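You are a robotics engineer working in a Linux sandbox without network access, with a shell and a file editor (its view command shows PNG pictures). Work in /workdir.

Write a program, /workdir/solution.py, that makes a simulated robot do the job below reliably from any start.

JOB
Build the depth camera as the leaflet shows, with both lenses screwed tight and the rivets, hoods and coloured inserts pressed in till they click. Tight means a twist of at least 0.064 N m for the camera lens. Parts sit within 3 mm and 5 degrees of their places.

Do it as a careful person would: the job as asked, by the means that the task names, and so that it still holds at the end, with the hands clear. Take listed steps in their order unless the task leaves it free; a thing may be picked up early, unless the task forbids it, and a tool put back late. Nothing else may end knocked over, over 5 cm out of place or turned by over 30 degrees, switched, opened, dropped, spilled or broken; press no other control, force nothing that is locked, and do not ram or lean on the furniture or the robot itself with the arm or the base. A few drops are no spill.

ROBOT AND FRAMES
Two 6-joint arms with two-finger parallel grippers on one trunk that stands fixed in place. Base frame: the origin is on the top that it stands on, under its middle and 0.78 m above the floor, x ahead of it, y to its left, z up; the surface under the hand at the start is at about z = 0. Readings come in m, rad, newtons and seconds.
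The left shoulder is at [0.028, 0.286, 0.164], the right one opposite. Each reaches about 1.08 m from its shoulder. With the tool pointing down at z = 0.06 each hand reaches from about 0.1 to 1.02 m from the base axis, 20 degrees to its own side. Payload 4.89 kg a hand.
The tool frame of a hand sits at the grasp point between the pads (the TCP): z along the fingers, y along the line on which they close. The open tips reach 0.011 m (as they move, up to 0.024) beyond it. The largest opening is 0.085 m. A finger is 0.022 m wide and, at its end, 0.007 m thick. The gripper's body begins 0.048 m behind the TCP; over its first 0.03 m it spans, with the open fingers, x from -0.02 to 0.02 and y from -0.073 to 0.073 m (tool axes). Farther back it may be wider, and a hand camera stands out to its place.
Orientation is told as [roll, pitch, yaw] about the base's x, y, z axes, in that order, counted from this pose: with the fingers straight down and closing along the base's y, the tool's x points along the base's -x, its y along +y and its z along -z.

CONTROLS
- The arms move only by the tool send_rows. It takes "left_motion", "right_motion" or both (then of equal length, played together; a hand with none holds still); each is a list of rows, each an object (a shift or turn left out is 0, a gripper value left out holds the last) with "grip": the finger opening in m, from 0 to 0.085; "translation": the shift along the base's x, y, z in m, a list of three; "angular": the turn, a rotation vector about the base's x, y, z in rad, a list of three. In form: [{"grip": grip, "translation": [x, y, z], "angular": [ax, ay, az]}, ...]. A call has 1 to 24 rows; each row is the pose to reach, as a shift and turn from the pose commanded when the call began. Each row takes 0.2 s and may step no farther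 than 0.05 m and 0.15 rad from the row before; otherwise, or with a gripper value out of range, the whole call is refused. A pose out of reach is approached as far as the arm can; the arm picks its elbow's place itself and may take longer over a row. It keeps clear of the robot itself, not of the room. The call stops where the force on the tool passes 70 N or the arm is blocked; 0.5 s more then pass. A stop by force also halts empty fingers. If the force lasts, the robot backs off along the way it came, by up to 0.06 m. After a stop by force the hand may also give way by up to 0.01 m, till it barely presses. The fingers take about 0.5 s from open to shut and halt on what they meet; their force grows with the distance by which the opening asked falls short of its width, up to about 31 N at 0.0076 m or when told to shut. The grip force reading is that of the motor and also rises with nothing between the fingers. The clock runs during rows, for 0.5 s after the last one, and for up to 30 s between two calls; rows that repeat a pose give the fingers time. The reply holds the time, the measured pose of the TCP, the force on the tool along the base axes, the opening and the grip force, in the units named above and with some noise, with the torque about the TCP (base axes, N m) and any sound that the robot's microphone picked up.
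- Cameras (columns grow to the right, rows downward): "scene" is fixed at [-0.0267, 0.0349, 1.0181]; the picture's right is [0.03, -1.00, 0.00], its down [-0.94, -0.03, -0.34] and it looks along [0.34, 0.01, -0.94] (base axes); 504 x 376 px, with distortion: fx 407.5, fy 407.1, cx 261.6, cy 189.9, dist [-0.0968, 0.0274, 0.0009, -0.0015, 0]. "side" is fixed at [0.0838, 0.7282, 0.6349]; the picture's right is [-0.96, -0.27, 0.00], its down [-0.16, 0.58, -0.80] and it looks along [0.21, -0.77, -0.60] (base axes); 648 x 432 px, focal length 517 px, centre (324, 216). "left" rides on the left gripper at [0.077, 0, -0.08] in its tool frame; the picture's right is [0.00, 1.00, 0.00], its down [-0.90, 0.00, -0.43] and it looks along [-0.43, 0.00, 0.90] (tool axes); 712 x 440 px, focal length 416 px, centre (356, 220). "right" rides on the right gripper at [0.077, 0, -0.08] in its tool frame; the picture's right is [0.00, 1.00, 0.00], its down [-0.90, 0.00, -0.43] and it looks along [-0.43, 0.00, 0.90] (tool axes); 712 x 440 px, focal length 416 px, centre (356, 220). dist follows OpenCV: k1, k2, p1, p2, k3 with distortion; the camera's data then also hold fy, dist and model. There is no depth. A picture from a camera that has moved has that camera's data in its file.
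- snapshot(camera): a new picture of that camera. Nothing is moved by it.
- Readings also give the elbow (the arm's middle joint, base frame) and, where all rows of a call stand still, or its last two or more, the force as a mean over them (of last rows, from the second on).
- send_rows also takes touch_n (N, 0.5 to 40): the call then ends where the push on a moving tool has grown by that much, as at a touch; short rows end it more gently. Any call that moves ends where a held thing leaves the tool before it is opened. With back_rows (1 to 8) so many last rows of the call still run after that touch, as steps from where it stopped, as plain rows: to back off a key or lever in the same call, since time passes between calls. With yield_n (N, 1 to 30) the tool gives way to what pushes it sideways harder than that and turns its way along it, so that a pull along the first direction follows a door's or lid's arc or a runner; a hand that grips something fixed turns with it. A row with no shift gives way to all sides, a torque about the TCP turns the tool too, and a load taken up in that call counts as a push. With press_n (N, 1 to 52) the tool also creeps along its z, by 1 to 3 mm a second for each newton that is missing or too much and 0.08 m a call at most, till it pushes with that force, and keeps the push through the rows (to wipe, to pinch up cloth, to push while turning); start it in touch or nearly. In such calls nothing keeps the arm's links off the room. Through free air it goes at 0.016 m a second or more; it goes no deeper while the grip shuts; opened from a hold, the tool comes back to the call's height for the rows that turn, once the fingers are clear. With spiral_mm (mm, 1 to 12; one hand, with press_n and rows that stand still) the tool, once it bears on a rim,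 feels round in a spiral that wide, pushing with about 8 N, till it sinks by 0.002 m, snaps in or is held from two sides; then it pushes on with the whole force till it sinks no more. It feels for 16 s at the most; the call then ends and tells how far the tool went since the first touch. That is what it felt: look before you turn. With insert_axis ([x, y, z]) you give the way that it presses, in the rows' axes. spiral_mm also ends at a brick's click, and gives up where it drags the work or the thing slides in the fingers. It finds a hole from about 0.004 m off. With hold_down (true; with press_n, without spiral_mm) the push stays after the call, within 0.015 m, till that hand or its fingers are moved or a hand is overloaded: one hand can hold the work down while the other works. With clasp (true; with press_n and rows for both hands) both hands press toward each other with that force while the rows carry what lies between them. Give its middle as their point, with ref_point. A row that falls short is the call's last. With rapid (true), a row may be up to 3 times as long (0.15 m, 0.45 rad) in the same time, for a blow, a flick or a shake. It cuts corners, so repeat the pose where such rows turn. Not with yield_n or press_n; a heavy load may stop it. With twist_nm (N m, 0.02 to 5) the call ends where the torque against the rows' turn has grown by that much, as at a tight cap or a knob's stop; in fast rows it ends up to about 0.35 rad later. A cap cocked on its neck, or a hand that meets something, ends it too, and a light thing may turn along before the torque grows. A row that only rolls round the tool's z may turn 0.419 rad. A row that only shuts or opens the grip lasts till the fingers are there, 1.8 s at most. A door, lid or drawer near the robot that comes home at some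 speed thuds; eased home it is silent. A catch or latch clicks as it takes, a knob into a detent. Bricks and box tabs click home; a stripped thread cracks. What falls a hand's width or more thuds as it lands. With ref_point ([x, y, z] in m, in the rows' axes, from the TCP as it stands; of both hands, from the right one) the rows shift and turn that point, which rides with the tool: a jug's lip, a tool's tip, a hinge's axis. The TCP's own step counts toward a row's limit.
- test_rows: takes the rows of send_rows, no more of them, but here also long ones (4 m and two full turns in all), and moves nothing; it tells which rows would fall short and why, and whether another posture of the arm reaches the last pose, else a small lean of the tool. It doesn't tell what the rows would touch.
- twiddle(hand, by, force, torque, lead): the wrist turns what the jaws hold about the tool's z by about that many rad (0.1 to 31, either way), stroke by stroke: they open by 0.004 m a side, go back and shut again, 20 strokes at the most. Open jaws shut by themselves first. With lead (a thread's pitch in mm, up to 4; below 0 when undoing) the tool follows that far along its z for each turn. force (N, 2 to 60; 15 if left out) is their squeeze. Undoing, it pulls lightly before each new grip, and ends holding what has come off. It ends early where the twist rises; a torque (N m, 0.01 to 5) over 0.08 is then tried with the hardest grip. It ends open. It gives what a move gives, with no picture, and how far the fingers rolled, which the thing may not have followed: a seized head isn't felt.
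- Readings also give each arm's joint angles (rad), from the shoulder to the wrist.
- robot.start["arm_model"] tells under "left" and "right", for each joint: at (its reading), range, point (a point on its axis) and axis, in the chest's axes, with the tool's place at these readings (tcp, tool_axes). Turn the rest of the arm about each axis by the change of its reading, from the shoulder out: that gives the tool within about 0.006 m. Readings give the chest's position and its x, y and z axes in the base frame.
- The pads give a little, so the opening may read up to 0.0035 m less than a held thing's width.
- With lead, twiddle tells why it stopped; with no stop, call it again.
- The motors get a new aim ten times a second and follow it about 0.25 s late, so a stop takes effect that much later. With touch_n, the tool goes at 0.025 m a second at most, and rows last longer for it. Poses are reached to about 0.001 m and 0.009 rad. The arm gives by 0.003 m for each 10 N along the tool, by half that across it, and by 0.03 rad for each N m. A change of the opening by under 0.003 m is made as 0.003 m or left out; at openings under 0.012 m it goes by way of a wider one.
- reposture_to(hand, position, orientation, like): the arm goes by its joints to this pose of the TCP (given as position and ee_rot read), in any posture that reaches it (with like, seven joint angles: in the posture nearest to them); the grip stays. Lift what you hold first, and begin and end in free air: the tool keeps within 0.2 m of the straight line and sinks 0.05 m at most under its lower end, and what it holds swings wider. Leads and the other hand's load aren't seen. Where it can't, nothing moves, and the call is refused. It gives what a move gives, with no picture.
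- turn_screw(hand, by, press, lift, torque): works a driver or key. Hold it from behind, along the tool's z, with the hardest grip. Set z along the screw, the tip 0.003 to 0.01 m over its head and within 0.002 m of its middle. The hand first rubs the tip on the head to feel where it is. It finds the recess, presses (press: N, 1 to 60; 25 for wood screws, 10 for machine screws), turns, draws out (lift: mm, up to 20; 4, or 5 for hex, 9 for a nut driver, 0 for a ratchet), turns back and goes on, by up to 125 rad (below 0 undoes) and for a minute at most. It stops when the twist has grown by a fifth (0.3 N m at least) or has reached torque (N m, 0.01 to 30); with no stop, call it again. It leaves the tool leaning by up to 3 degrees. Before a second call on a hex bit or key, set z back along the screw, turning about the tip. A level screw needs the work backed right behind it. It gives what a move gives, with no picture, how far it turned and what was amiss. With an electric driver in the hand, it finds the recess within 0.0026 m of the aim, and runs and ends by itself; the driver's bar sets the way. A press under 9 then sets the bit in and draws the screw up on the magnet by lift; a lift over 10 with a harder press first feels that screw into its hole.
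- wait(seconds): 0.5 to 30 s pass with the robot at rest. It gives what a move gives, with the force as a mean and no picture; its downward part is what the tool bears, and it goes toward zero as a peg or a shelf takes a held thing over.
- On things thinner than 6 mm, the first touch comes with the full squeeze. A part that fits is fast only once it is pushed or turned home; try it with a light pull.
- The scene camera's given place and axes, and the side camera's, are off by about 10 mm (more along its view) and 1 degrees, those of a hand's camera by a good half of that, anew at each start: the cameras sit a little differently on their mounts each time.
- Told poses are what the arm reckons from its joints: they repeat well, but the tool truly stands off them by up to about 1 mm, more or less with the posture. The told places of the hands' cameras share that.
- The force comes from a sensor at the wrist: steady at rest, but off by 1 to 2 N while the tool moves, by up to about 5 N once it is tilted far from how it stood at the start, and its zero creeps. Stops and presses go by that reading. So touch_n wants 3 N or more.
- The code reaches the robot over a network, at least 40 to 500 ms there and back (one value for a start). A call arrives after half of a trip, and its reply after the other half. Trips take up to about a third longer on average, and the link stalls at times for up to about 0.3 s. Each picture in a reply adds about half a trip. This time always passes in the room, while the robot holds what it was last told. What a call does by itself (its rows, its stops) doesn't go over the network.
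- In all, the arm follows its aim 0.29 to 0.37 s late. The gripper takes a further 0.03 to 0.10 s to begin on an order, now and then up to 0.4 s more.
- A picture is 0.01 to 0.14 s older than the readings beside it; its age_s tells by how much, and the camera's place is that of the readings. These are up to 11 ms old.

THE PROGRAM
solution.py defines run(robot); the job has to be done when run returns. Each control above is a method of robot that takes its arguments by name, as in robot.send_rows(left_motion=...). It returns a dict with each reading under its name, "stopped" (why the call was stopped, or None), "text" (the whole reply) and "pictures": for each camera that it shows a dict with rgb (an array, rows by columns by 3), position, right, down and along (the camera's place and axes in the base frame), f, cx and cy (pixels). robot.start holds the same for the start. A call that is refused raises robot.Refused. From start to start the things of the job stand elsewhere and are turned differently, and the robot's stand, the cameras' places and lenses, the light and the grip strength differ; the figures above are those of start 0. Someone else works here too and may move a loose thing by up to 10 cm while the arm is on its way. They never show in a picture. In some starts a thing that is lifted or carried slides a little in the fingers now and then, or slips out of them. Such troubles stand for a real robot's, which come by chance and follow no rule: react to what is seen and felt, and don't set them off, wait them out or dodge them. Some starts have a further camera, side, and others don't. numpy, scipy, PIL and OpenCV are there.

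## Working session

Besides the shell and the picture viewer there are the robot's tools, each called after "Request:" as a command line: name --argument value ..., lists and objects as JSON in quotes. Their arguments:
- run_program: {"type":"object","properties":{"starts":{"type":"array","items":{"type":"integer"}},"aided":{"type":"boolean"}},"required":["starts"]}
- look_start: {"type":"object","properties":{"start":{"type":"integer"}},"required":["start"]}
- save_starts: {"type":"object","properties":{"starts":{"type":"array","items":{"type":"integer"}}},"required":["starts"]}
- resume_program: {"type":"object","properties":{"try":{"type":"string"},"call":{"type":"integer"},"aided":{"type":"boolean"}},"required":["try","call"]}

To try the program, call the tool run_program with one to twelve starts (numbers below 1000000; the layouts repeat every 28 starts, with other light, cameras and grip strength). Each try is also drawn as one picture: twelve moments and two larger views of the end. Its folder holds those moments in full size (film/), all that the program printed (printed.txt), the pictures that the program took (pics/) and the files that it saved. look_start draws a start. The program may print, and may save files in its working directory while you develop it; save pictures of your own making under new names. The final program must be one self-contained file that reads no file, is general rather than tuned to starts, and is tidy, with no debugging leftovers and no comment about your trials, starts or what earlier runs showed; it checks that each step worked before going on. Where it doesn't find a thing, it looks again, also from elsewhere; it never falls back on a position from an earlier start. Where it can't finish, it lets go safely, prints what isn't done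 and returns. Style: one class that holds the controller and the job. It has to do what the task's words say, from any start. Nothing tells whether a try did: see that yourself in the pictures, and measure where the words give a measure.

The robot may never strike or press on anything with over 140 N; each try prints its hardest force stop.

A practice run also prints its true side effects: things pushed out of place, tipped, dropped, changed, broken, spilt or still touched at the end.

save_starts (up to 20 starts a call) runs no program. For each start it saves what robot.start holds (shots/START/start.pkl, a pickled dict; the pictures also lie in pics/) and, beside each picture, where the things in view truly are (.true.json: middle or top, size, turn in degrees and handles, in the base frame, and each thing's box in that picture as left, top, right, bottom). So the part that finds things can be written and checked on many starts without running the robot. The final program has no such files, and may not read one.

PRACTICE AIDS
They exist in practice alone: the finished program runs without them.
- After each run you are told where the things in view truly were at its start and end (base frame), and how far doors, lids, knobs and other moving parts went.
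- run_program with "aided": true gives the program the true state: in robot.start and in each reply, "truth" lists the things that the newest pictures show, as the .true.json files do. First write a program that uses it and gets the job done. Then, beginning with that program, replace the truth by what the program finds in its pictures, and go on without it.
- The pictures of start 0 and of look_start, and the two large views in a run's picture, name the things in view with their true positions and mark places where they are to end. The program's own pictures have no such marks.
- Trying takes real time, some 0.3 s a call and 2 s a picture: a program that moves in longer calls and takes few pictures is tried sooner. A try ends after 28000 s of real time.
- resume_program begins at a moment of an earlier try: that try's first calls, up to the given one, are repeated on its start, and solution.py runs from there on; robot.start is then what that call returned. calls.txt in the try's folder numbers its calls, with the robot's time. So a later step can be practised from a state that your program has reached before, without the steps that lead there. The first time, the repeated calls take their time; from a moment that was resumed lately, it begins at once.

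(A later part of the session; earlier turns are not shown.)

```bash
cd /workdir; cat src/m_class.py | sed -n 1,420p
```

```text
# ---------------------------------------------------------------- the controller and the job

class Setback(Exception):
    """A move or a step that did not come off."""


def other(hand):
    return HANDS[1 - HANDS.index(hand)]


class CameraBuilder:
    def __init__(self, robot):
        self.robot = robot
        self.reading = robot.start
        self.aim = {hand: self.tool(hand) for hand in HANDS}        # the pose last commanded
        self.mount = {hand: CAMERA_MOUNT for hand in HANDS}         # the camera's pose in the tool's axes
        self.cast = {hand: np.zeros(3) for hand in HANDS}           # the camera's colour cast
        self.held = {hand: None for hand in HANDS}
        self.misses = []                                            # the grasps tried in the present step
        self.clicks = self.setbacks = 0
        self.parts = [Record(model=model, at=None, lost=True, flat=True, seat=None, ready=False, searches=0, misfits=0)
                      for model, _, _ in STEPS]
        self.seats = [Record(model=model, at=pose((x * MM, 0, z * MM)), part=None, hand=None, done=False) for model, x, z in STEPS]
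        self.mat = None
        self.floors = joined([])                                    # fixed things on which parts may lie
        self.leaflet = joined([])
        self.keep_out = joined([])
        self.random = np.random.default_rng(0)

    # ------------------------------------------------------------ state

    def tool(self, hand):
        turn = Rotation.from_euler("xyz", self.reading[hand + "_ee_rot"]).as_rotvec()
        return pose(self.reading[hand + "_position"], turn) @ POINTING_DOWN

    def joints(self, hand):
        return np.delete(self.reading[hand + "_joint angles"], 2)

    def opening(self, hand):
        return float(np.clip(self.reading[hand + "_gripper_width"], 0, 0.085))

    def force(self, hand):
        return np.array(self.reading[hand + "_force"])

    def standing(self):
        """The parts that are in the assembly, or on the table at known places."""
        return [part for part in self.parts if (part.seat or not part.lost) and part not in self.held.values()]

    def things(self, *but):
        return joined([solids(part.model.pieces, part.at) for part in self.standing() if part not in but])

    def obstacles(self, *but):
        return joined([self.floors, self.leaflet, self.keep_out, self.things(*but)])

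    def supports(self, model):
        """The solids on which a part of this kind may lie."""
        small = [part for part in self.parts if model in LONG_PARTS or part.model in SMALL_PARTS]
        return joined([self.floors, self.things(*small)])

    def assembly(self):
        return [part for part in self.parts if part.seat]

    def host(self, model=None):
        """The long part of the assembly that takes a part of this kind, or else the one that is uppermost."""
        long = [part for part in self.assembly() if part.model in LONG_PARTS and part.model is not model]
        return long[0] if model in LONG_PARTS else long[-1]

    def place_of(self, seat):
        host = self.host(seat.model)
        return host.at @ inverse(host.seat.at) @ seat.at

    def move_assembly(self, host, at):
        change = at @ inverse(host.at)
        for part in self.assembly():
            part.at, part.lost = change @ part.at, False

    def hand_balls(self, hand, opening=None):
        """Balls that fill out the gripper and what it holds."""
        balls = gripper_balls(self.opening(hand) if opening is None else opening)
        part = self.held[hand]
        if part is None:
            return balls
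        points = apply(part.in_hand, part.model.points[::len(part.model.points) // 60 + 1])
        return np.vstack([balls, np.column_stack([points, np.zeros(len(points))])])

    def room(self, hand, joints, balls, bodies, other_joints=None):
        """For each posture: the gap to the solids and the table; negative where the robot is in its own way."""
        joints = np.reshape(joints, (-1, 6))
        gaps = np.full(len(joints), -1.0)
        valid = np.flatnonzero(((joints > JOINT_LOW) & (joints < JOINT_HIGH)).all(1))
        if not len(valid):
            return gaps
        centres, radii, links = arm_balls(hand, joints[valid], balls)
        other_joints = self.joints(other(hand)) if other_joints is None else other_joints
        other_centres, other_radii, other_links = arm_balls(other(hand), other_joints, self.hand_balls(other(hand)))
        far, near, moving = links >= 6, links <= 2, links > 1
        arm, other_arm = radii > 0.02, other_radii > 0.02
        own = np.minimum.reduce([
            ball_gaps(centres[:, far], radii[far], centres[:, near], radii[near]) - 0.028,
            ball_gaps(centres[:, arm], radii[arm], other_centres[0], other_radii) - 0.028,
            ball_gaps(centres, radii, other_centres[0, other_arm], other_radii[other_arm]) - 0.028])
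        centres, radii = centres[:, moving], radii[moving]
        flat = centres.reshape(-1, 3)
        low = np.flatnonzero(centres[..., 2] - radii < 0.33)
        each = np.minimum(centres[..., 2], SIDE_ROOM - np.abs(centres[..., 1])) - radii
        if self.mat is not None:
            aside, ahead, _ = np.moveaxis(apply(inverse(self.mat), centres), 2, 0)
            over_table = np.minimum(TABLE_ROOM[1] - ahead, np.maximum(TABLE_ROOM[0] - np.abs(aside), -ahead))
            each = np.minimum(each, over_table - radii)
        if len(low) and len(bodies):
            each.flat[low] = np.minimum(each.flat[low], distances(bodies, flat[low]).min(1) - radii[low % len(radii)])
        trunk = (distances(TRUNK, flat).min(1).reshape(each.shape) - radii).min(1) - 0.008
        gaps[valid] = np.where(np.minimum(own, trunk) > 0, each.min(1), -1.0)
        return gaps

    # ------------------------------------------------------------ moves

    def command(self, hand, rows, **options):
        """Sends one call of rows; tells why it stopped, or None."""
        try:
            self.reading = self.robot.send_rows(**{hand + "_motion": rows}, **options)
        except self.robot.Refused as refusal:
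            raise Setback("a move was refused: %s" % refusal) from refusal
        self.clicks += bool(re.search("snap|click", str(self.reading.get("heard"))))
        stopped = self.reading["stopped"] or ("out of reach" if "out of reach" in self.reading["text"] else None)
        if stopped or "press_n" in options:
            self.aim[hand] = self.tool(hand)
        if self.held[hand] and "left the tool" in str(stopped):
            self.lose(hand)
        return stopped

    def send(self, hand, poses, grip=None, **options):
        """Takes the tool through these poses; tells why it stopped on the way, or None."""
        poses = list(poses)
        while poses:
            start, rows = self.aim[hand], []
            while poses and len(rows) < 24 and (not rows or np.linalg.norm(rows[-1]["angular"]) < 2.5):
                at = poses.pop(0)
                rows.append({"translation": (at[:3, 3] - start[:3, 3]).tolist(), "angular": turn_between(start, at).tolist()})
                if grip is not None:
                    rows[-1]["grip"] = float(np.clip(grip, 0, 0.085))
            stopped = self.command(hand, rows, **options)
            if stopped:
                return stopped
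            if "press_n" not in options:
                self.aim[hand] = at
        return None

    def grip(self, hand, opening):
        self.command(hand, [{"grip": float(np.clip(opening, 0, 0.085))}])

    def glide(self, hand, target, step=0.02, **options):
        return self.send(hand, straight(self.aim[hand], target, step) + [target], **options)

    def nudge(self, hand, shift, step=0.02, **options):
        return self.glide(hand, shifted(self.aim[hand], shift), step, **options)

    def back_off(self, hand, shift, step=0.012):
        """Leaves a contact. In free air the tool stands where it is commanded to, whatever pressed on it before."""
        self.nudge(hand, shift, step)
        self.aim[hand] = self.tool(hand)

    def settle(self, hand, target, tip, axis=UP, tolerance=0.00025):
        """Brings a point that rides with the tool onto the line along an axis through its place at the target.

        The arm leaves out steps of under half a millimetre, so it steps aside and comes back.
        """
        for attempt in range(8):
            error = apply(target, tip) - apply(self.tool(hand), tip)
            error -= (error @ axis) * axis
            twist = turn_between(self.tool(hand), target)
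            if np.linalg.norm(error) < tolerance * (1 + attempt / 8) and np.linalg.norm(twist) < 0.004 * (1 + attempt / 4):
                return
            gain = 1 if np.linalg.norm(error) > MM else 0.5
            aim = shifted(turned(self.aim[hand], apply(self.aim[hand], tip), 0.7 * twist), gain * error)
            aside = shifted(aim, 0.002 * np.sign(error) * (np.abs(error) > tolerance / 2))
            self.send(hand, [aside, aside, aim])

    def lower(self, hand, depth, force=4):
        """Lowers the tool by this much at most, till it touches with this force."""
        unloaded = self.force(hand)
        self.nudge(hand, -depth * UP, 0.0015, touch_n=force)
        self.ease(hand, unloaded)

    def ease(self, hand, unloaded):
        """Takes most of the push off the tool."""
        push = self.force(hand) - unloaded
        if np.linalg.norm(push) > 4:
            self.nudge(hand, 0.8 * push * GIVE)

    def in_reach(self, hand, poses):
        """Asks the robot, which keeps clear of itself, whether it would take a tool all the way through these poses."""
        start, rows, last = self.aim[hand], [], np.zeros(3)
        for at in poses[::-(len(poses) // 24 + 1)][::-1]:
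            turn = turn_between(start, at)
            last = min((turn, turn - 2 * np.pi * unit(turn)), key=lambda one: np.linalg.norm(one - last))
            rows.append({"translation": (at[:3, 3] - start[:3, 3]).tolist(), "angular": last.tolist()})
        try:
            return "fall short" not in self.robot.test_rows(**{hand + "_motion": rows})["text"]
        except self.robot.Refused:
            return False

    def route(self, hand, target, margin=0.025):
        """Tool poses that lead to the target clear of everything, or None."""
        start, balls, bodies = self.aim[hand], self.hand_balls(hand), self.obstacles()
        first, last = self.joints(hand), joints_for(hand, target)[0]
        at_ends = self.room(hand, [first, last], balls, bodies)
        if at_ends[1] < 0:
            return None

        def clear(poses):
            joints = np.vstack([first, joints_for(hand, poses)])
            if np.isnan(joints).any() or np.abs(np.diff(joints, axis=0)).max() > 0.5:
                return False
            joints = (joints[:-1, None] + np.array([1, 2, 3])[:, None] / 3 * np.diff(joints, axis=0)[:, None]).reshape(-1, 6)
            places = arm_links(hand, joints)[0][:, :3, 3]
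            away = np.linalg.norm(places[:, None] - [start[:3, 3], target[:3, 3]], axis=2)
            wanted = np.minimum(margin, (np.maximum(at_ends, -0.004) - 0.002 + 0.2 * away).min(1))
            gaps = self.room(hand, joints, balls, bodies)
            return ((gaps > wanted) | ((at_ends[0] == -1) & (away[:, 0] < 0.05))).all()

        def ways():
            if np.linalg.norm(target[:3, 3] - start[:3, 3]) < 0.15 and np.abs(last - first).max() < 1:
                yield straight(start, target, 0.03)
            yield sweep(hand, first, last)
            for rises in sorted(itertools.product((0, 0.04, 0.09, 0.16, 0.28), repeat=2), key=sum)[1:]:
                up, over = shifted(start, rises[0] * UP), shifted(target, rises[1] * UP)
                ends = joints_for(hand, [up, over])
                if not np.isnan(ends).any():
                    yield straight(start, up) + [up] + sweep(hand, *ends) + [over] + straight(over, target)
            vias = (first + last) / 2 + np.random.default_rng(0).normal(0, 1, (400, 6)) * [0.5, 0.4, 0.5, 0.5, 0.3, 0.6]
            vias = vias[self.room(hand, vias, balls, bodies) > 2 * margin]
            for via in sorted(vias, key=lambda via: np.linalg.norm(via - first) + np.linalg.norm(via - last))[:40]:
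                for rise in (0.0, 0.07):
                    up, over = shifted(start, rise * UP), shifted(target, rise * UP)
                    ends = joints_for(hand, [up, over])
                    if not np.isnan(ends).any():
                        there = sweep(hand, ends[0], via)
                        yield straight(start, up) + there + there[-1:] + sweep(hand, via, ends[1]) + straight(over, target)

        return next((poses for poses in itertools.islice(filter(clear, ways()), 8) if self.in_reach(hand, poses)), None)

    def travel(self, hand, target, grip=None):
        poses = self.route(hand, target)
        if poses is None and grip is not None:
            self.grip(hand, grip)
            poses = self.route(hand, target)
        if poses is None:
            raise Setback("no clear way for the %s hand" % hand)
        stopped = self.send(hand, poses + [target] * 2, grip)
        self.check_grip(hand)
        if stopped:
            raise Setback("the %s hand stopped on its way: %s" % (hand, stopped))

    def withdraw(self, hand):
        """Draws a hand back toward the robot, just above the height of the leaflet."""
        x, _, z = self.aim[hand][:3, 3]
        self.nudge(hand, max(0, LEAFLET_TOP + 0.032 - z) * UP)
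        self.nudge(hand, [min(0, 0.33 - x), 0, 0], 0.035)

    def park(self, hand, swing=PARKED[0]):
        posture = np.array([swing, *PARKED[1:]])
        if np.abs(self.joints(hand) - posture).max() > 0.1:
            self.travel(hand, arm_links(hand, posture)[0][0])

    # ------------------------------------------------------------ looking

    def look(self, hand):
        view = make_view(self.robot.snapshot(camera=hand)["pictures"][hand], hand, self.tool(hand), self.mount[hand])
        view.cast, view.mat = self.cast[hand], self.mat
        view.blockers = joined([TRUNK, self.leaflet] + [arm_solids(one, self.joints(one), self.opening(one)) for one in HANDS])
        return view

    def look_past(self, hand):
        """A view in which what the hands hold counts as being in the way."""
        return behind(self.look(hand), joined([solids(part.model.pieces, self.tool(one) @ part.in_hand)
                                               for one, part in self.held.items() if part]))

    def look_from(self, hand, choices, look=None):
        """A view from the first tool pose of each choice that the hand can take."""
        views = []
        for tools in choices:
            gaps = self.room(hand, joints_for(hand, tools), self.hand_balls(hand), self.obstacles())
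            way = next(filter(None, (self.route(hand, tool) for tool, gap in zip(tools, gaps) if gap > 0.015)), None)
            if way:
                self.send(hand, way + way[-1:] * 2)
                views.append((look or self.look_past)(hand))
                self.check_grip(hand)
        return views

    def vantages(self, hand, spots, far, count=250):
        """Free tool poses from which the camera looks at these spots: each with how well and whence it sees them."""
        picture = self.robot.start["pictures"][hand]
        field = np.array([picture["cx"], picture["cy"]]) / picture["f"] * 0.88
        tools = [aiming(tool_down(UP, self.random.uniform(-np.pi, np.pi), self.random.uniform(-0.2, 0.35)),
                        (self.random.choice(spots) + self.random.choice(spots)) / 2, far * self.random.uniform(0.9, 1.15))
                 for _ in range(count)]
        postures, bodies = joints_for(hand, tools), self.obstacles()
        gaps = self.room(hand, postures, self.hand_balls(hand), bodies, PARKED)
        screens = joined([TRUNK, arm_solids(other(hand), PARKED, 0.085), bodies[bodies[:, 2] > 0.1]])
        for k in np.flatnonzero(gaps > 0.03):
            camera = tools[k] @ CAMERA_MOUNT
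            local = apply(inverse(camera), spots)
            sight = unit(camera[:3, 3] - spots)
            seen = (np.abs(local[:, :2]) < field * local[:, 2:]).all(1)
            seen &= ~hidden(joined([screens, arm_solids(hand, postures[k], self.opening(hand))]), spots, camera[:3, 3])
            worth = np.minimum(1, far / np.linalg.norm(local, axis=1)) * np.interp(sight[:, 2], [0.45, 0.7, 0.96, 1], [0, 1, 1, 0.5])
            ease = 1 - 0.07 * abs(postures[k, 5]) - 0.8 * max(0, MIRROR[hand][1] * camera[1, 3])
            yield Record(hand=hand, tool=tools[k], joints=postures[k], sight=sight, worth=seen * worth, ease=ease)

    def scan(self, hands, spots, far, sides, most):
        """Takes pictures, this many at most, that show each of the spots from so many sides."""
        offers = [offer for hand in hands for offer in self.vantages(hand, spots, far)]
        wanted, chosen, views = np.full(len(spots), float(sides)), [], []
        while offers and len(chosen) < most:
            gains = [np.minimum(offer.worth, wanted) @ wanted * offer.ease for offer in offers]
            if max(gains) < 0.02 * len(spots):
                break
            chosen.append(offers.pop(int(np.argmax(gains))))
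            wanted = np.maximum(wanted - chosen[-1].worth, 0)
            for offer in offers:
                offer.worth = offer.worth * np.minimum(1, np.linalg.norm(offer.sight - chosen[-1].sight, axis=1) / 0.45)
        while chosen:
            costs = [np.abs(offer.joints - self.joints(offer.hand)).max() + 9 * hands.index(offer.hand) for offer in chosen]
            offer = chosen.pop(int(np.argmin(costs)))
            self.park(other(offer.hand))
            views += self.look_from(offer.hand, [[offer.tool]])
        return views

    def close_views(self, hand, tool, point, far):
        """Views of a point from both sides of a tool pose's line of sight, and along it."""
        views = self.look_from(hand, [[aiming(tool, point, far + back) @ pose((0, aside * far, 0)) for back in (0, 0.03, 0.07, 0.12)]
                                      for aside in (-0.33, 0.33, 0)])
        return views if len(views) > 1 else self.scan([hand], point[None], far + 0.06, 2, 2) + views

    def overview(self):
        """Finds the mat, the leaflet and the circuit board roughly, from high above; tells the board's pose."""
        views = []
        for swing in (0.1, -0.15, 0.3):
            for hand in HANDS:
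                self.park(hand, swing)
            views += [self.look(hand) for hand in HANDS]
            mat = find_mat(views)
            for view in views if mat is not None else ():
                grid = grid_on(mat, 0.3, 0.11, 0.01)
                tones = sample(view.tone, project(view, grid))[in_sight(view, grid) > 0.5]
                if len(tones) > 100:
                    view.cast = self.cast[view.hand] = np.median(tones - tones[:, 1:2], 0) - WOOD
            boards = oblongs(views, BOARD, Record(at=mat, half=MAT_AREA), RISER_TOP, 1) if mat is not None else []
            if boards:
                self.furnish(mat, views)
                self.floors = solids([box(900, 500, 0, 50)], mat)
                return boards[0]
        raise Setback("the mat with the circuit board is not in sight")

    def furnish(self, mat, views):
        """Notes the mat and the leaflet. The hands stay high over whatever else stands beyond the mat."""
        self.mat = mat
        self.leaflet = solids([box(424, 10, -6, 306, 0, 5)], find_leaflet(views, mat).at)
        self.keep_out = solids([box(1400, 300, 0, 66, 0, 345), box(1400, 300, 0, 110, 0, 378)], mat)

    def calibrate(self, hand, board):
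        """Finds how the hand's camera sits on its mount from views of the circuit board."""
        views = self.scan([hand], grid_on(board, 0.1, 0.025, 0.05).reshape(-1, 3), 0.24, 5, 5)
        found = mount_from_board(views, board) if len(views) > 2 else None
        if not found or found.share < 0.65:
            raise Setback("the %s camera does not make out the circuit board" % hand)
        self.mount[hand] = inverse(views[0].tool) @ views[0].camera
        return [behind(view, joined([])) for view in views], found.at

    def prepare(self):
        """Calibrates the cameras and finds all that is on the table."""
        board, views = self.overview(), []
        for hand in HANDS:
            seen, board = self.calibrate(hand, board)
            views += seen
        area = Record(at=self.mat, half=MAT_AREA)
        views += self.scan(HANDS[::-1], grid_on(shifted(self.mat, 0.015 * UP), 0.38, 0.18, 0.04).reshape(-1, 3), 0.36, 3, 9)
        mat = search(MAT, self.mat, views, grid_on(pose(), 0.02, 0.02, 0.002).reshape(-1, 3), np.linspace(-0.05, 0.05, 11)).at
        mat = frame(mat[:3, 3] * [1, 1, 0], mat[:3, 0], UP)
        self.furnish(mat, views)
        for view in views:
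            view.mat = mat
        holder = best_of(fit(HOLDER, at, nearest_views(views, at[:3, 3], 6), (6, 4, 2, 1), slack=LEVEL)
                         for at in oblongs(views, HOLDER, area, MAT.height, 6))
        self.floors = joined([solids(MAT.pieces, mat), solids(RISERS, shifted(board, (RISER_TOP - board[2, 3]) * UP))]
                             + ([solids(HOLDER.pieces, holder.at)] if holder and holder.share > 0.55 else []))
        self.parts[1].at, self.parts[1].lost = board, False
        self.identify(views, area, toppled=False)

    def identify(self, views, area, toppled=True):
        """Finds lost parts in these views of an area."""
        for host in [part for part in self.assembly() if part.lost]:
            raised = solids([box(2000, 2000, 0, (MAT.height + host.seat.at[2, 3]) / MM)], self.mat)
            found = find_long(host.model, views, area, None, raised, False)
            if found and found.share > 0.45:
                self.move_assembly(host, found.at)
        for kinds in (LONG_PARTS, SMALL_PARTS):
            lost = [part for part in self.parts if part.lost and not part.seat and part.model in kinds]
            known = joined([self.floors[1:], self.things()])
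            for found in find_parts([part.model for part in lost], views, area, known, self.supports(kinds[0]), toppled):
                part = next(part for part in lost if part.lost and part.model is found.model)
                part.at, part.flat, part.lost = found.at, found.flat, False

    def find_on_top(self, part, views):
        """Finds a small part that lies on one of the long parts."""
        known, supports = self.things(), self.supports(part.model)
        points = np.vstack([grid_on(one.at, 0.09, 0.012, 0.0225).reshape(-1, 3) for one in self.standing() if one.model in LONG_PARTS])
        points[:, 2] = ground_under(supports, points) + part.model.size.min() / 2
        fits = filter(None, (find_small(part.model, point, views, known, supports)
                             for point in points if len(nearest_views(views, point, 3)) == 3))
        found = best_of(one for one in fits if distances(known, apply(one.at, [part.model.middle])).min() > 0.003)
        if found and found.share > 0.55 and found.merit > 3:
            part.at, part.flat, part.lost = found.at, found.flat, False

    def look_for(self, part):
        """Searches for a lost part: around the place where it last was, then all over the table.
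```

```bash
cd /workdir; cat src/m_class.py | sed -n 420,720p
```

```text
        After a find that came to nothing, the next search starts out wider.
        """
        areas = [(Record(at=self.mat, half=MAT_AREA), 0.33, 10), (Record(at=self.mat, half=(0.56, 0.3)), 0.38, 14)]
        if part.at is not None:
            reach = 0.12 + part.model.radius
            areas.insert(0, (Record(at=pose((*part.at[:2, 3], 0)), half=(reach, reach)), 0.3, 5))
        part.searches += 1
        for area, far, most in areas[(part.searches - 1) % len(areas):]:
            spots = grid_on(shifted(area.at, 0.015 * UP), *area.half, 0.04).reshape(-1, 3)
            hands = [hand for hand in HANDS if not self.held[hand]]
            views = self.scan(hands, spots[distances(self.leaflet, spots).min(1) > 0.01], far, 3, most)
            for loose in self.standing():
                near = nearest_views(views, apply(loose.at, loose.model.middle), 4)
                if not loose.seat and len(near) > 2:
                    loose.lost = fit(loose.model, loose.at, near, (3, 2, 1), self.things(loose)).share < 0.38
            if views:
                self.identify(views, area)
            if views and part.lost and part.model in SMALL_PARTS:
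                self.find_on_top(part, views)
            if not part.lost:
                return
        part.at = part.at if part.seat else None
        raise Setback("the %s is nowhere to be seen" % part.model.name)

    def inspect(self, hand, part, tool):
        """Measures a loose part from close by, along the way that a tool pose takes to it."""
        model, others, supports = part.model, self.things(part), self.supports(part.model)
        middle = apply(part.at, model.middle)
        self.park(other(hand))
        self.grip(hand, 0.085)
        views = self.close_views(hand, tool, middle, max(0.16, 2.5 * model.radius))
        if model in LONG_PARTS:
            found = either_way(model, part.at, views, others, supports)
        else:
            same = best_of(resting_fit(model, at, views, others, supports, (5, 3, 2, 1)) for at in leanings(model, part.at))
            same.merit *= 1.1 * np.clip(colour_share(same, views) / 0.7, 0.5, 1)
            found = best_of([same, find_small(model, middle, views, others, supports)])
        if found.merit < 2.5 or fit(model, found.at, views[-1:], (2, 1), others, LEVEL).share < 0.4:
            part.lost = True
            raise Setback("the %s is not where it was" % model.name)
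        part.flat, part.searches = found.flat, 0
        part.at = fit(model, found.at, views, (1.5, 1), others, NEARLY_LEVEL).at if found.flat else found.at

    def sight_assembly(self, host, views):
        """Brings the assembly's pose up to date from views of one of its long parts."""
        others = self.things(host)
        at = shifted(host.at, (MAT.height + host.seat.at[2, 3] - host.at[2, 3]) * UP)
        found = find_near(host.model, at, views, others, NEARLY_LEVEL)
        if found.share < 0.45 or fit(host.model, found.at, views[-1:], (2, 1), others, LEVEL).share < 0.35:
            host.lost = True
            raise Setback("the assembly is not where it was")
        if host.model is BACK:
            others = joined([others, solids(BACK.pieces[:2], found.at)])
            found = fit(POSTS, found.at, views, (2, 1, 1), others, (0.002, 0.002, 0.001, 0.0003, 0.0003, 0.02))
        self.move_assembly(host, found.at)
        host.searches = 0

    # ------------------------------------------------------------ choosing grips and places

    def reachable(self, hand, tools, width, opening, bodies):
        """For each tool pose: how much room the hand has to come in with this opening and close to this width."""
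        tools = np.array(tools)
        gaps = self.room(hand, joints_for(hand, tools), gripper_balls(width), bodies, PARKED)
        for depth in (0, 0.025, 0.05):
            free = np.flatnonzero(gaps > 0)
            joints = joints_for(hand, tools[free] @ pose((0, 0, -depth)))
            gaps[free] = np.minimum(gaps[free], self.room(hand, joints, gripper_balls(opening), bodies, PARKED))
        return gaps

    def effort(self, hand, tools, width, play, bodies):
        """How awkward each tool pose is for a hand; infinite where there is no room for it."""
        tools = np.array(tools)
        gaps = self.reachable(hand, tools, width, min(width + play, 0.085), bodies)
        joints = joints_for(hand, tools)
        costs = (2 * np.arccos(np.clip(-tools[:, 2, 2], -1, 1)) + 0.3 * np.abs(joints[:, 5] - joints[:, 0])
                 + np.interp(gaps, [0, 0.0025, 0.005], [7, 1.5, 0]) + 5 * MIRROR[hand][1] * tools[:, 1, 3])
        return np.where(gaps > 0.0008, costs, np.inf)

    def grasps(self, part, grips, hands, purpose, ignored=()):
        """The ways in which these hands can take a part with these grips, the best first."""
        grips = [grip for grip in grips if (part.at @ grip.tool)[2, 2] < -0.6 and grip.width < 0.07]
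        found, bodies = [], self.obstacles(part, *ignored)
        for hand, width, play in itertools.product(hands, {grip.width for grip in grips}, (0.014, 0.006)):
            alike = [grip for grip in grips if grip.width == width]
            tools = [part.at @ grip.tool for grip in alike]
            for grip, tool, cost in zip(alike, tools, self.effort(hand, tools, width, play, bodies)):
                cost += grip.cost + 2 * (play < 0.01) + (len(hands) == 1) * np.linalg.norm(turn_between(self.aim[hand], tool))
                cost += sum(np.interp(np.linalg.norm(turn_between(miss.tool, tool)), [0, 0.6], [5, 1])
                            for miss in self.misses if miss.hand == hand)
                if np.isfinite(cost):
                    found.append(Record(hand=hand, part=part, tool=tool, in_hand=inverse(grip.tool), width=width,
                                        opening=width + play, cost=cost, purpose=purpose))
        return sorted(found, key=lambda grasp: grasp.cost)

    def seating(self, hand, part, in_hand, width, seat):
        """The turn about its axis with which a part so held goes best into a seat, or None."""
        turns, place = turns_of(part.model), self.place_of(seat)
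        tools = np.array([place @ turn @ inverse(in_hand) for turn in turns])
        bodies = self.obstacles(part, *(one for one in self.assembly() if one.model in LONG_PARTS))
        costs = self.effort(hand, tools, width, 0.008, bodies) + 3 * np.abs(tools[:, :3, 1] @ place[:3, 0])
        return turns[np.argmin(costs)] if np.isfinite(costs.min()) else None

    def meeting(self, giver, part, in_hand, width):
        """Poses of both tools at which the other hand can take a part from the giver, and its grip; or None."""
        taker, random = other(giver), np.random.default_rng(self.setbacks)
        grips = [grip for grip in grips_from_above(part.model, max(part.model.split + 1.5, part.model.tips)) if grip.cost == 0]
        fingers = gripper_solids(inverse(in_hand), width)
        balls = gripper_balls(grips[0].width + 0.014)
        grips = [grip for grip in grips if (distances(fingers, apply(grip.tool, balls[:, :3])).min(1) > balls[:, 3] - MM).all()]
        count = 20000
        places = np.tile(np.eye(4), (count, 1, 1))
        places[:, :3, :3] = Rotation.random(count, random_state=random).as_matrix()
        places[:, :3, 3] = self.mat[:3, 3] * [1, 0.5, 0] + random.uniform([-0.02, -0.15, 0.12], [0.15, 0.15, 0.3], (count, 3))
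        picks = random.integers(len(grips), size=count)
        tools = places @ inverse(in_hand), places @ np.array([grip.tool for grip in grips])[picks]
        joints = joints_for(giver, tools[0]), joints_for(taker, tools[1])
        costs = sum(0.4 * np.abs(one[:, 5]) + np.square(one[:, 4] - np.pi / 2) + 2 * np.square(1 + tool[:, 2, 2])
                    for one, tool in zip(joints, tools))
        costs += 8 * places[:, 2, 3] + 2 * np.abs((tools[0][:, :3, 1] * tools[1][:, :3, 1]).sum(1))
        bodies = self.obstacles(part)
        for k in np.argsort(costs)[:400]:
            way = joints_for(taker, [tools[1][k] @ pose((0, 0, -back)) for back in (0, 0.04, 0.08)])
            out = joints_for(giver, [tools[0][k] @ pose((0, 0, -back)) for back in (0, 0.05)])
            if (self.room(taker, way, balls, bodies, joints[0][k]).min() > 0.025
                    and self.room(giver, out, gripper_balls(width + 0.02), bodies, joints[1][k]).min() > 0.025):
                return tools[0][k], tools[1][k], grips[picks[k]]
        return None

    def to_move(self, part, hands, ignored=()):
        """The best grasp that serves to carry a part elsewhere, or None."""
        return next(iter(self.grasps(part, grips_to_move(part.model, part.at), hands, "move", ignored)), None)

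    def plan(self, part, seat, hands=HANDS):
        """The next grasp that brings a part nearer to its seat; its purpose is "seat", "hand over" or "move"."""
        model, upright = part.model, part.at[2, 2] > 0.8
        best = self.to_move(part, hands) if part.misfits > 1 else None      # put down afresh, it comes to rest level
        if best:
            return best
        if upright and (part.flat or model in LONG_PARTS):
            best = next((grasp for grasp in self.grasps(part, grips_from_above(model), hands, "seat")[:40] if model is BACK
                         or self.seating(grasp.hand, part, grasp.in_hand, grasp.width, seat) is not None), None)
        elif part.flat and part.at[2, 2] < 0.5 and model in SMALL_PARTS:
            best = next((grasp for grasp in self.grasps(part, grips_from_below(model), hands, "hand over")[:8]
                         if self.meeting(grasp.hand, part, grasp.in_hand, grasp.width)), None)
        return best or self.to_move(part, hands)

    def clearing(self, part):
        """A grasp on a loose neighbour that is in the way of the fingers that would take a part; or None."""
        loose = [one for one in self.standing() if one is not part and not one.seat]
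        wish = self.to_move(part, HANDS, loose)
        for one in loose if wish else ():
            if self.reachable(wish.hand, [wish.tool], wish.width, wish.opening, solids(one.model.pieces, one.at))[0] < MM:
                grasp = self.to_move(one, HANDS)
                if grasp:
                    return grasp
        return None

    def free_place(self, hand, part, rest, shunned):
        """A pose on the mat, well clear of other things, at which a hand can put down its part to rest so; or None."""
        model = part.model
        rest = shifted(rest, -apply(rest, model.middle) * [1, 1, 0])
        rest = shifted(rest, (MAT.height - apply(rest, model.points)[:, 2].min()) * UP)
        spots = grid_on(self.mat, 0.29 - model.radius, 0.09, 0.01).reshape(-1, 3) * [1, 1, 0]
        wish = self.mat[:3, 3] * [1, 0.3, 0]
        if model in LONG_PARTS:
            yaws = turn_between(rest, self.mat)[2] + np.array([0, np.pi])
        else:
            yaws, wish = np.arange(8) * np.pi / 4, (wish + self.aim[hand][:3, 3]) / 2
        awkward = 4 * np.linalg.norm((spots - wish) * [2, 1, 0], axis=1)
        keep_off = [(SHOULDER * MIRROR[one], 0.25) for one in HANDS] + ([(shunned.at[:3, 3], 0.15)] if shunned else [])
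        for point, far in keep_off:
            awkward += 100 * np.maximum(0, far - np.linalg.norm((spots - point)[:, :2], axis=1))
        others = joined([self.floors[1:], self.leaflet, self.things()])
        places, costs = [], []
        for yaw in yaws:
            at = pose(turn=yaw * UP) @ rest
            rim = apply(at, model.points[::len(model.points) // 70 + 1])
            gaps = np.array([distances(others, rim + spot).min() for spot in spots])
            cost = 200 * np.maximum(0, 0.045 - gaps) + awkward
            best = [k for k in np.argsort(cost)[:25] if gaps[k] > 0.004]
            places += [shifted(at, spots[k]) for k in best]
            costs += list(cost[best])
        if places:
            costs += 0.5 * self.effort(hand, np.array(places) @ inverse(part.in_hand), self.opening(hand), 0.012, self.obstacles()[1:])
        return places[np.argmin(costs)] if places and np.isfinite(costs.min()) else None

    # ------------------------------------------------------------ handling

    def lose(self, hand):
        part, self.held[hand] = self.held[hand], None
        part.at, part.lost = self.tool(hand) @ part.in_hand, True
        raise Setback("the %s is not in the fingers" % part.model.name)

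    def check_grip(self, hand):
        """Makes sure that the fingers still stand as far apart as the held part is wide."""
        part = self.held[hand]
        if part and not -0.0038 < self.opening(hand) - part.width < 0.005:
            self.lose(hand)

    def close_on(self, hand, part, width):
        """Shuts the fingers on a part, which they centre and square up."""
        in_hand = inverse(self.tool(hand)) @ part.at
        self.grip(hand, 0)
        closing, middle = in_hand[1, :3], apply(in_hand, part.model.middle)
        nearest = np.argmax(np.abs(closing))
        square = closing * ([1, 1, 0] if part.model.symmetry == 0 and nearest < 2 else np.eye(3)[nearest])
        in_hand = turned(in_hand, middle, np.cross(in_hand[:3, :3] @ unit(square), [0, 1, 0]))
        part.in_hand, part.width, part.tries = shifted(in_hand, (0, -middle[1], 0)), width, 0
        self.held[hand] = part
        self.check_grip(hand)

    def check_hold(self, hand, views):
        """Measures in a hand's own views how far the held part has slid down, or a long one has dipped."""
        part, fingers = self.held[hand], gripper_solids(pose(), self.opening(hand))
        views = [Record(**{**vars(view), "camera": inverse(view.tool) @ view.camera, "blockers": fingers}) for view in views]
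        slides = np.arange(-0.5, 9, 0.25)[:, None] * MM * unit(-self.tool(hand)[2, :3] * [1, 0, 1])
        slid = shifted(part.in_hand, slides[np.argmax(edge_scores(part.model, part.in_hand, views, slides))])
        if part.model in LONG_PARTS:
            slid = best_of(fit(part.model, turned(slid, np.zeros(3), (0, dip, 0)), views, (10, 6, 4, 2, 1, 1), slack=IN_PADS)
                           for dip in (0, -0.1, 0.1)).at
        part.in_hand = slid

    def take(self, grasp):
        """Closes the fingers on a part and lifts it."""
        hand, part = grasp.hand, grasp.part
        self.travel(hand, grasp.tool @ pose((0, 0, -0.045)), grasp.opening)
        stopped = (self.glide(hand, grasp.tool @ pose((0, 0, -0.012)), 0.006, touch_n=7)
                   or self.glide(hand, grasp.tool, 0.003, touch_n=6))
        if np.linalg.norm(self.tool(hand)[:3, 3] - grasp.tool[:3, 3]) > 0.003:
            part.lost = stopped != "out of reach"
            raise Setback("the fingers do not get to the " + part.model.name)
        self.close_on(hand, part, grasp.width)
        part.ready = grasp.purpose == "seat"
        self.back_off(hand, 0.04 * UP)
        self.check_grip(hand)

    def release(self, hand, play):
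        part = self.held[hand]
        part.at, self.held[hand] = self.tool(hand) @ part.in_hand, None
        self.grip(hand, self.opening(hand) + play)

    def set_down(self, hand, shunned=None):
        """Puts what a hand holds on a free place of the mat."""
        part = self.held[hand]
        rests = [righted(part.model, part.at, UP)] if part.at[2, 2] > 0.5 else []
        rests += [levelled(part.model, at) for at in (part.at, POINTING_DOWN @ part.in_hand)]
        places = (self.free_place(hand, part, rest, shunned) for rest in rests)
        place = next((place for place in places if place is not None), None)
        if place is None:
            raise Setback("no free place for the " + part.model.name)
        self.travel(hand, shifted(place, 0.02 * UP) @ inverse(part.in_hand))
        self.lower(hand, 0.025)
        self.release(hand, 0.012)
        part.at, part.flat, part.misfits = place, True, 0
        self.back_off(hand, -0.05 * self.aim[hand][:3, 2])

    def drag(self, part):
        """Puts the fingertips on a part that is hemmed in, and draws it toward where there is more room."""
        model = part.model
        points = apply(part.at, model.points[::len(model.points) // 150 + 1])
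        on_mat = ground_under(self.floors, points).max() > 0
        others = self.obstacles(part)[int(on_mat):]
        top = np.append(apply(part.at, model.middle)[:2], points[:, 2].max())

        def awkward(way):
            squeeze = sum(max(0, 0.003 - distances(others, points + share * way).min()) for share in (0.2, 0.6, 1))
            return 50 * squeeze + np.linalg.norm((top + way - self.mat[:3, 3]) * [2, 1, 0]) + 0.02 * self.random.random()

        ways = sorted((far * heading(angle) for far in (0.02, 0.04) for angle in np.arange(16) * np.pi / 8), key=awkward)
        grasps = [self.to_move(Record(model=model, at=shifted(part.at, way)), HANDS, [part]) for way in ways[:16]]
        way = ways[np.argmin([awkward(way) + (0.02 * grasp.cost if grasp else 1) for way, grasp in zip(ways, grasps)])]
        tools = np.array([tool_down(top, yaw, lean) @ pose((0, 0, -tip_reach(0.004)))
                          for yaw in np.arange(12) * np.pi / 6 for lean in (0, -0.4, 0.4)])
        costs = np.array([sum(self.effort(hand, shifted(tools, shift), 0.004, 0, self.obstacles(part)) for shift in (0 * way, way))
                          for hand in HANDS])
        if np.isinf(costs.min()):
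            raise Setback("the %s cannot be reached where it lies" % model.name)
        side, best = np.unravel_index(np.argmin(costs), costs.shape)
        hand = HANDS[side]
        self.park(other(hand))
        self.travel(hand, shifted(tools[best], 0.02 * UP), 0.0)
        if self.nudge(hand, -0.03 * UP, 0.0015, touch_n=3):
            self.nudge(hand, way, 0.003, press_n=5)
        self.back_off(hand, 0.05 * UP)
        part.at, part.lost, part.searches = shifted(part.at, way), True, 0

    def hand_over(self, giver):
        """Gives a part that is held by its lower end to the other hand, which takes it from above."""
        part, taker = self.held[giver], other(giver)
        meeting = self.meeting(giver, part, part.in_hand, part.width)
        if not meeting:
            raise Setback("no place to hand over the " + part.model.name)
        offer, _, grip = meeting
        self.travel(giver, offer)
        part.at = self.tool(giver) @ part.in_hand
        self.grip(taker, grip.width + 0.024)
        ways = [[part.at @ grip.tool @ pose(shift)] for shift in ((0, -0.04, -0.07), (0, 0.04, -0.07), (-0.01, 0, -0.035))]
        views = self.look_from(taker, ways, self.look)
        found = fit(part.model, part.at, views, (10, 6, 4, 2, 1, 1), slack=(0.004, 0.004, 0.004, 0.005, 0.005, 0.005))
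        if found.share < 0.35:
```

```bash
cd /workdir; cat src/m_class.py | sed -n 720,980p; cat src/z_run.py
```

```text
        if found.share < 0.35:
            raise Setback("the %s hand does not make out the %s" % (taker, part.model.name))
        target = found.at @ grip.tool
        self.glide(taker, target @ pose((0, 0, -0.018)), 0.008, grip=grip.width + 0.012)
        self.settle(taker, target, np.array([0, 0, 0.02]), target[:3, 2], 0.0004)
        ahead = (target[:3, 3] - self.tool(taker)[:3, 3]) @ target[:3, 2]
        self.glide(taker, self.aim[taker] @ pose((0, 0, ahead)), 0.003, touch_n=5)
        if np.linalg.norm(target[:3, 3] - self.tool(taker)[:3, 3]) > 0.0025:
            raise Setback("the fingers met each other while handing over the " + part.model.name)
        given = Record(model=part.model, at=found.at)
        self.close_on(taker, given, grip.width)
        self.release(giver, 0.016)
        part.in_hand, part.width, part.ready, self.held[taker] = given.in_hand, given.width, True, part
        part.at = POINTING_DOWN @ part.in_hand
        self.back_off(giver, -0.05 * self.aim[giver][:3, 2])
        self.check_grip(taker)
        self.park(giver)

    # ------------------------------------------------------------ the steps

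    def fetch(self, seat):
        """Gets a part for a seat into a hand, so held that it can be put in; tells the hand."""
        for _ in range(8):
            for hand, part in self.held.items():
                if part:
                    return hand
            parts = [part for part in self.parts if part.model is seat.model and not part.seat]
            missing = [part for part in parts if part.lost and (part.at is not None or all(one.lost for one in parts))]
            if missing:
                self.look_for(missing[0])
            part = max((part for part in parts if not part.lost), key=lambda part: part.flat + part.at[2, 2])
            draft = self.plan(part, seat) or self.clearing(part)
            if not draft:
                self.drag(part)
                continue
            self.misses.append(draft)       # till it has come off
            self.inspect(draft.hand, draft.part, draft.tool)
            self.misses.pop()
            grasp = self.plan(part, seat, [draft.hand]) if draft.part is part else self.to_move(draft.part, [draft.hand])
            self.misses.append(grasp or draft)
            if not grasp:
                continue
            self.take(grasp)
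            if grasp.purpose == "hand over":
                self.hand_over(grasp.hand)
            elif grasp.purpose == "move":
                self.misses.pop()
                self.set_down(grasp.hand, None if grasp.part is part else part)
        raise Setback("no good grip on the " + seat.model.name)

    def put_in(self, hand, seat):
        """Brings the held part into its seat and lets go of it."""
        part, model = self.held[hand], seat.model
        part.tries += 1
        self.park(other(hand))
        turn = self.seating(hand, part, part.in_hand, part.width, seat)
        if turn is None:
            part.tries = np.inf
            raise Setback("the %s cannot be put in as it is held" % model.name)

        def above(height):
            return shifted(self.place_of(seat) @ turn @ inverse(part.in_hand), height * UP)

        def gap():
            return self.tool(hand)[2, 3] - above(0)[2, 3]

        entry, across = model.entry * MM, unit(above(0)[:3, 1] * [1, 1, 0])
        if model in LONG_PARTS:
            ways = [[shifted(above(entry + up), side * aside * across) for up in (0.055, 0.09, 0.14) for aside in (0.11, 0.085)]
                    for side in (-1, 1)]
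        else:
            ways = [[shifted(above(entry + up), aside * across) for up in (0.035, 0.06, 0.09)] for aside in (-0.05, 0.05, 0)]
        views = self.look_from(hand, ways)
        self.sight_assembly(self.host(model), views)
        self.check_hold(hand, views)
        self.travel(hand, above(entry + 0.015))
        self.glide(hand, above(entry + 0.004), 0.004)
        self.settle(hand, above(0), part.in_hand[:3, 3])
        unloaded, seat.clicks = self.force(hand), self.clicks
        allowed = {BOARD: 0.005, LENS: 0.0055}.get(model, 0.0022)
        for force in (4, 8, 11):
            if gap() > allowed:
                self.lower(hand, gap() + 0.003, force)
        if gap() > allowed:
            self.command(hand, [{}] * 3, press_n=9, spiral_mm=3 + part.tries, insert_axis=[0, 0, -1])
            self.ease(hand, unloaded)
        self.check_grip(hand)
        if gap() > allowed:
            self.back_off(hand, (entry + 0.02 - gap()) * UP, 0.005)
            raise Setback("the %s does not go in" % model.name)
        self.release(hand, 0.009)
        part.at, part.seat, seat.part = self.place_of(seat) @ turn, seat, part
        self.back_off(hand, (model.height + 0.02) * UP)

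    def confirm(self, seat, taps=2):
        """Makes sure by sight that a part sits in its seat; a long part that hangs at one end is pressed down there."""
        part, model, hand = seat.part, seat.model, seat.hand
        self.park(other(hand))
        self.grip(hand, 0.085)
        middle = apply(part.at, model.middle)
        tool = self.aim[hand] if np.linalg.norm(self.aim[hand][:3, 3] - middle) < 0.2 else tool_down(middle)
        views = self.close_views(hand, tool, middle, max(0.16, 2.3 * model.radius))
        if model in LONG_PARTS:
            found = find_near(model, part.at, views, self.things(part), FREE)
            found = best_of(fit(model, found.at @ pose(turn=half * UP), views, (2, 1), self.things(part)) for half in (0, np.pi))
            rises = apply(found.at, [[x, y, 0] for x in (-0.1, 0.1) for y in (-0.02, 0.02)])[:, 2] - MAT.height - seat.at[2, 3]
            in_line = angle_between(found.at[:3, 0], part.at[:3, 0]) < 0.1 and np.abs(found.at - part.at)[:2, 3].max() < 0.003
            seated = rises.max() < 0.0035 and (model is BACK or angle_between(found.at[:3, 0], part.at[:3, 0]) < 0.5)
            if in_line and taps and found.share > 0.5 and 0.0035 <= rises.max() < 0.018:
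                end = 0.066 if rises[2:].max() > rises[:2].max() else -0.066
                self.press_on(hand, apply(found.at, [end, 0, model.pieces[model is BOARD][[2, 5]].sum()]), 0.0, [6], self.clicks)
                return self.confirm(seat, taps - 1)
        else:
            self.sight_assembly(self.host(), views)
            found = best_of(fit(model, shifted(part.at, up * UP), views, (4, 2, 1, 1), self.things(part), IN_SEAT)
                            for up in (0, 0.003, model.entry * MM))
            off = found.at[:3, 3] - part.at[:3, 3]
            seated = np.abs(off[:2]).max() < 0.0025 and off[2] < (0.0058 if model is LENS else 0.0022)
        if found.share < 0.4 or not seated:
            part.at, part.flat, part.seat, seat.part = found.at, False, None, None
            part.misfits += 1
            raise Setback("the %s does not sit in its place" % model.name)
        if model in LONG_PARTS:
            self.move_assembly(part, levelled(model, found.at))

    def press_on(self, hand, point, opening, forces, clicks):
        """Presses on a point of the assembly with the fingertips, harder each time, till more than so many clicks are heard."""
        tools = [tool_down(point + tip_reach(opening) * UP, yaw) for yaw in np.arange(24) * np.pi / 12]
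        costs = self.effort(hand, tools, opening, 0, self.obstacles(*self.assembly()))
        costs += [2 * abs(tool[:3, 1] @ self.host().at[:3, 0]) + np.linalg.norm(turn_between(self.aim[hand], tool)) for tool in tools]
        tool = tools[np.argmin(costs)]
        self.travel(hand, shifted(tool, 0.025 * UP), opening)
        self.glide(hand, shifted(tool, 0.005 * UP), 0.005)
        self.settle(hand, tool, np.zeros(3), tolerance=0.0005)
        if self.nudge(hand, -0.009 * UP, 0.001, touch_n=3):
            for force in forces:
                self.command(hand, [{}] * 8, press_n=force)
                if self.clicks > clicks:
                    break
        self.back_off(hand, 0.06 * UP)

    def press_home(self, seat):
        """Presses a part in till it clicks."""
        part, model = seat.part, seat.model
        self.press_on(seat.hand, apply(part.at, model.height * UP), 0.026 if model is HOOD else 0.0, (18, 34, 50, 52), seat.clicks)
        if self.clicks == seat.clicks:
            raise Setback("the %s does not click" % model.name)
        part.at = shifted(part.at, -MM * UP)

    def twist(self, hand, readings=1):
        """The torque about the vertical, as the mean of the last reading and of further ones at rest."""
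        moments = [self.reading[hand + "_moment"][2]]
        for _ in range(readings - 1):
            self.reading = self.robot.wait(seconds=0.5)
            moments.append(self.reading[hand + "_moment"][2])
        return np.mean(moments)

    def screw_home(self, seat):
        """Turns a lens clockwise, stroke by stroke, till it is tight."""
        hand, axis = seat.hand, self.place_of(seat)[:3, 3]
        height = axis[2] + LENS.tips * MM + tip_reach(LENS.size[1])
        yaws = np.arange(-80, 81) * TURN_STEP
        tools = [tool_down((*axis[:2], height), -yaw) for yaw in yaws]
        rolls = np.abs(joints_for(hand, tools)[:, 5] - joints_for(hand, tools[80])[0, 0])
        room = self.reachable(hand, tools, LENS.size[1], LENS.size[1] + 0.01, self.obstacles(*self.assembly())) > 0.01
        strokes = [(start, count) for count in (23, 18, 12) for start in range(len(tools) - count)
                   if room[start:start + count + 1].all() and np.abs(np.diff(rolls[start:start + count + 1])).max() < 0.3]
        if not strokes:
            raise Setback("no room to turn the camera lens")
        start, count = min(strokes, key=lambda stroke: rolls[stroke[0]:stroke[0] + stroke[1] + 1].max() - stroke[1])
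        self.travel(hand, shifted(tools[start], 0.03 * UP), LENS.size[1] + 0.012)
        rise, snug, tight = 0.003, False, False
        for _ in range(700 // count):
            target = shifted(tools[start], rise * UP)
            self.aim[hand] = self.tool(hand)
            self.glide(hand, target, 0.006)
            self.settle(hand, target, np.zeros(3), tolerance=0.0004)
            untwisted, unloaded = self.twist(hand, 4 if snug else 1), self.force(hand)
            self.grip(hand, 0)
            if abs(self.opening(hand) - LENS.size[1]) > 0.004:
                raise Setback("the camera lens is not between the fingers")
            if snug:
                twists = []
                while snug and not tight and len(twists) < 25:
                    self.command(hand, [{"angular": [0, 0, -0.04]}] * 2, press_n=5)
                    twists.append(self.twist(hand) - untwisted)
                    tight = twists[-1] > 1.6 * TIGHT or (len(twists) > 2 and np.mean(twists[-3:]) > TIGHT)
                    snug = len(twists) < 4 or np.mean(twists[-4:]) > 0.045
            else:
                rows = [{"angular": [0, 0, -TURN_STEP * min(k + 1, count)]} for k in range(count + 1)]
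                snug = self.command(hand, rows, press_n=5, twist_nm=0.055) or self.twist(hand) - untwisted > 0.06
            self.ease(hand, unloaded)
            self.grip(hand, LENS.size[1] + 0.01)
            if tight:
                return self.back_off(hand, 0.05 * UP)
            rise = max(0.0, rise - np.linalg.norm(turn_between(target, self.tool(hand))) / (2 * np.pi) * MM)
        raise Setback("the camera lens does not get tight")

    def fill(self, seat):
        """Does one step of the leaflet, or what is left of it."""
        for host in [part for part in self.assembly() if part.lost]:
            self.look_for(host)
        if seat.part:
            seat.hand = other(seat.hand)        # takes over where the first did not finish
        elif seat.model is BACK:
            seat.hand = self.fetch(seat)
            part = self.held[seat.hand]
            self.set_down(seat.hand)
            part.seat, seat.part = seat, part
        else:
            seat.hand = self.fetch(seat)
            self.put_in(seat.hand, seat)
        self.confirm(seat)
        if seat.model in (*INSERTS, HOOD):
            self.press_home(seat)
        elif seat.model is LENS:
            self.screw_home(seat)
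        seat.done, self.misses = True, []

    def recover(self, keep=True):
        """Frees the hands after a setback. With keep, a part that is still held well stays in its hand."""
        for hand in sorted(HANDS, key=lambda hand: bool(self.held[hand])):
            part = self.held[hand]
            if part and not (keep and part.ready and part.tries < 2):
                if self.route(other(hand), arm_links(other(hand), PARKED)[0][0]):
                    self.park(other(hand))
                self.set_down(hand)
            elif not part and np.abs(self.joints(hand) - PARKED).max() > 0.3:
                back = -0.05 * self.aim[hand][:3, 2]
                self.grip(hand, self.opening(hand) + 0.01)
                self.back_off(hand, back if self.in_reach(hand, [shifted(self.aim[hand], back)]) else 0.03 * UP)

    def persist(self, action, tries):
        """Tries an action till it comes off; tells whether it did."""
        for attempt in range(tries):
            try:
                if attempt:
                    self.recover()
                action()
                return True
            except Setback as setback:
                print("Setback:", setback)
                self.setbacks += 1
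        return False

    def build(self):
        for hand in HANDS:
            self.withdraw(hand)
        if self.persist(self.prepare, 3):
            all(self.persist(lambda: self.fill(seat), 10) for seat in self.seats)
        if not all(seat.done for seat in self.seats):
            self.persist(lambda: self.recover(keep=False), 3)
        for hand in HANDS:
            self.persist(lambda: self.park(hand), 2)
        left = [seat.model.name for seat in self.seats if not seat.done]
        print("Not done: " + ", ".join(left) if left else "The depth camera is built.")


def run(robot):
    CameraBuilder(robot).build()
```

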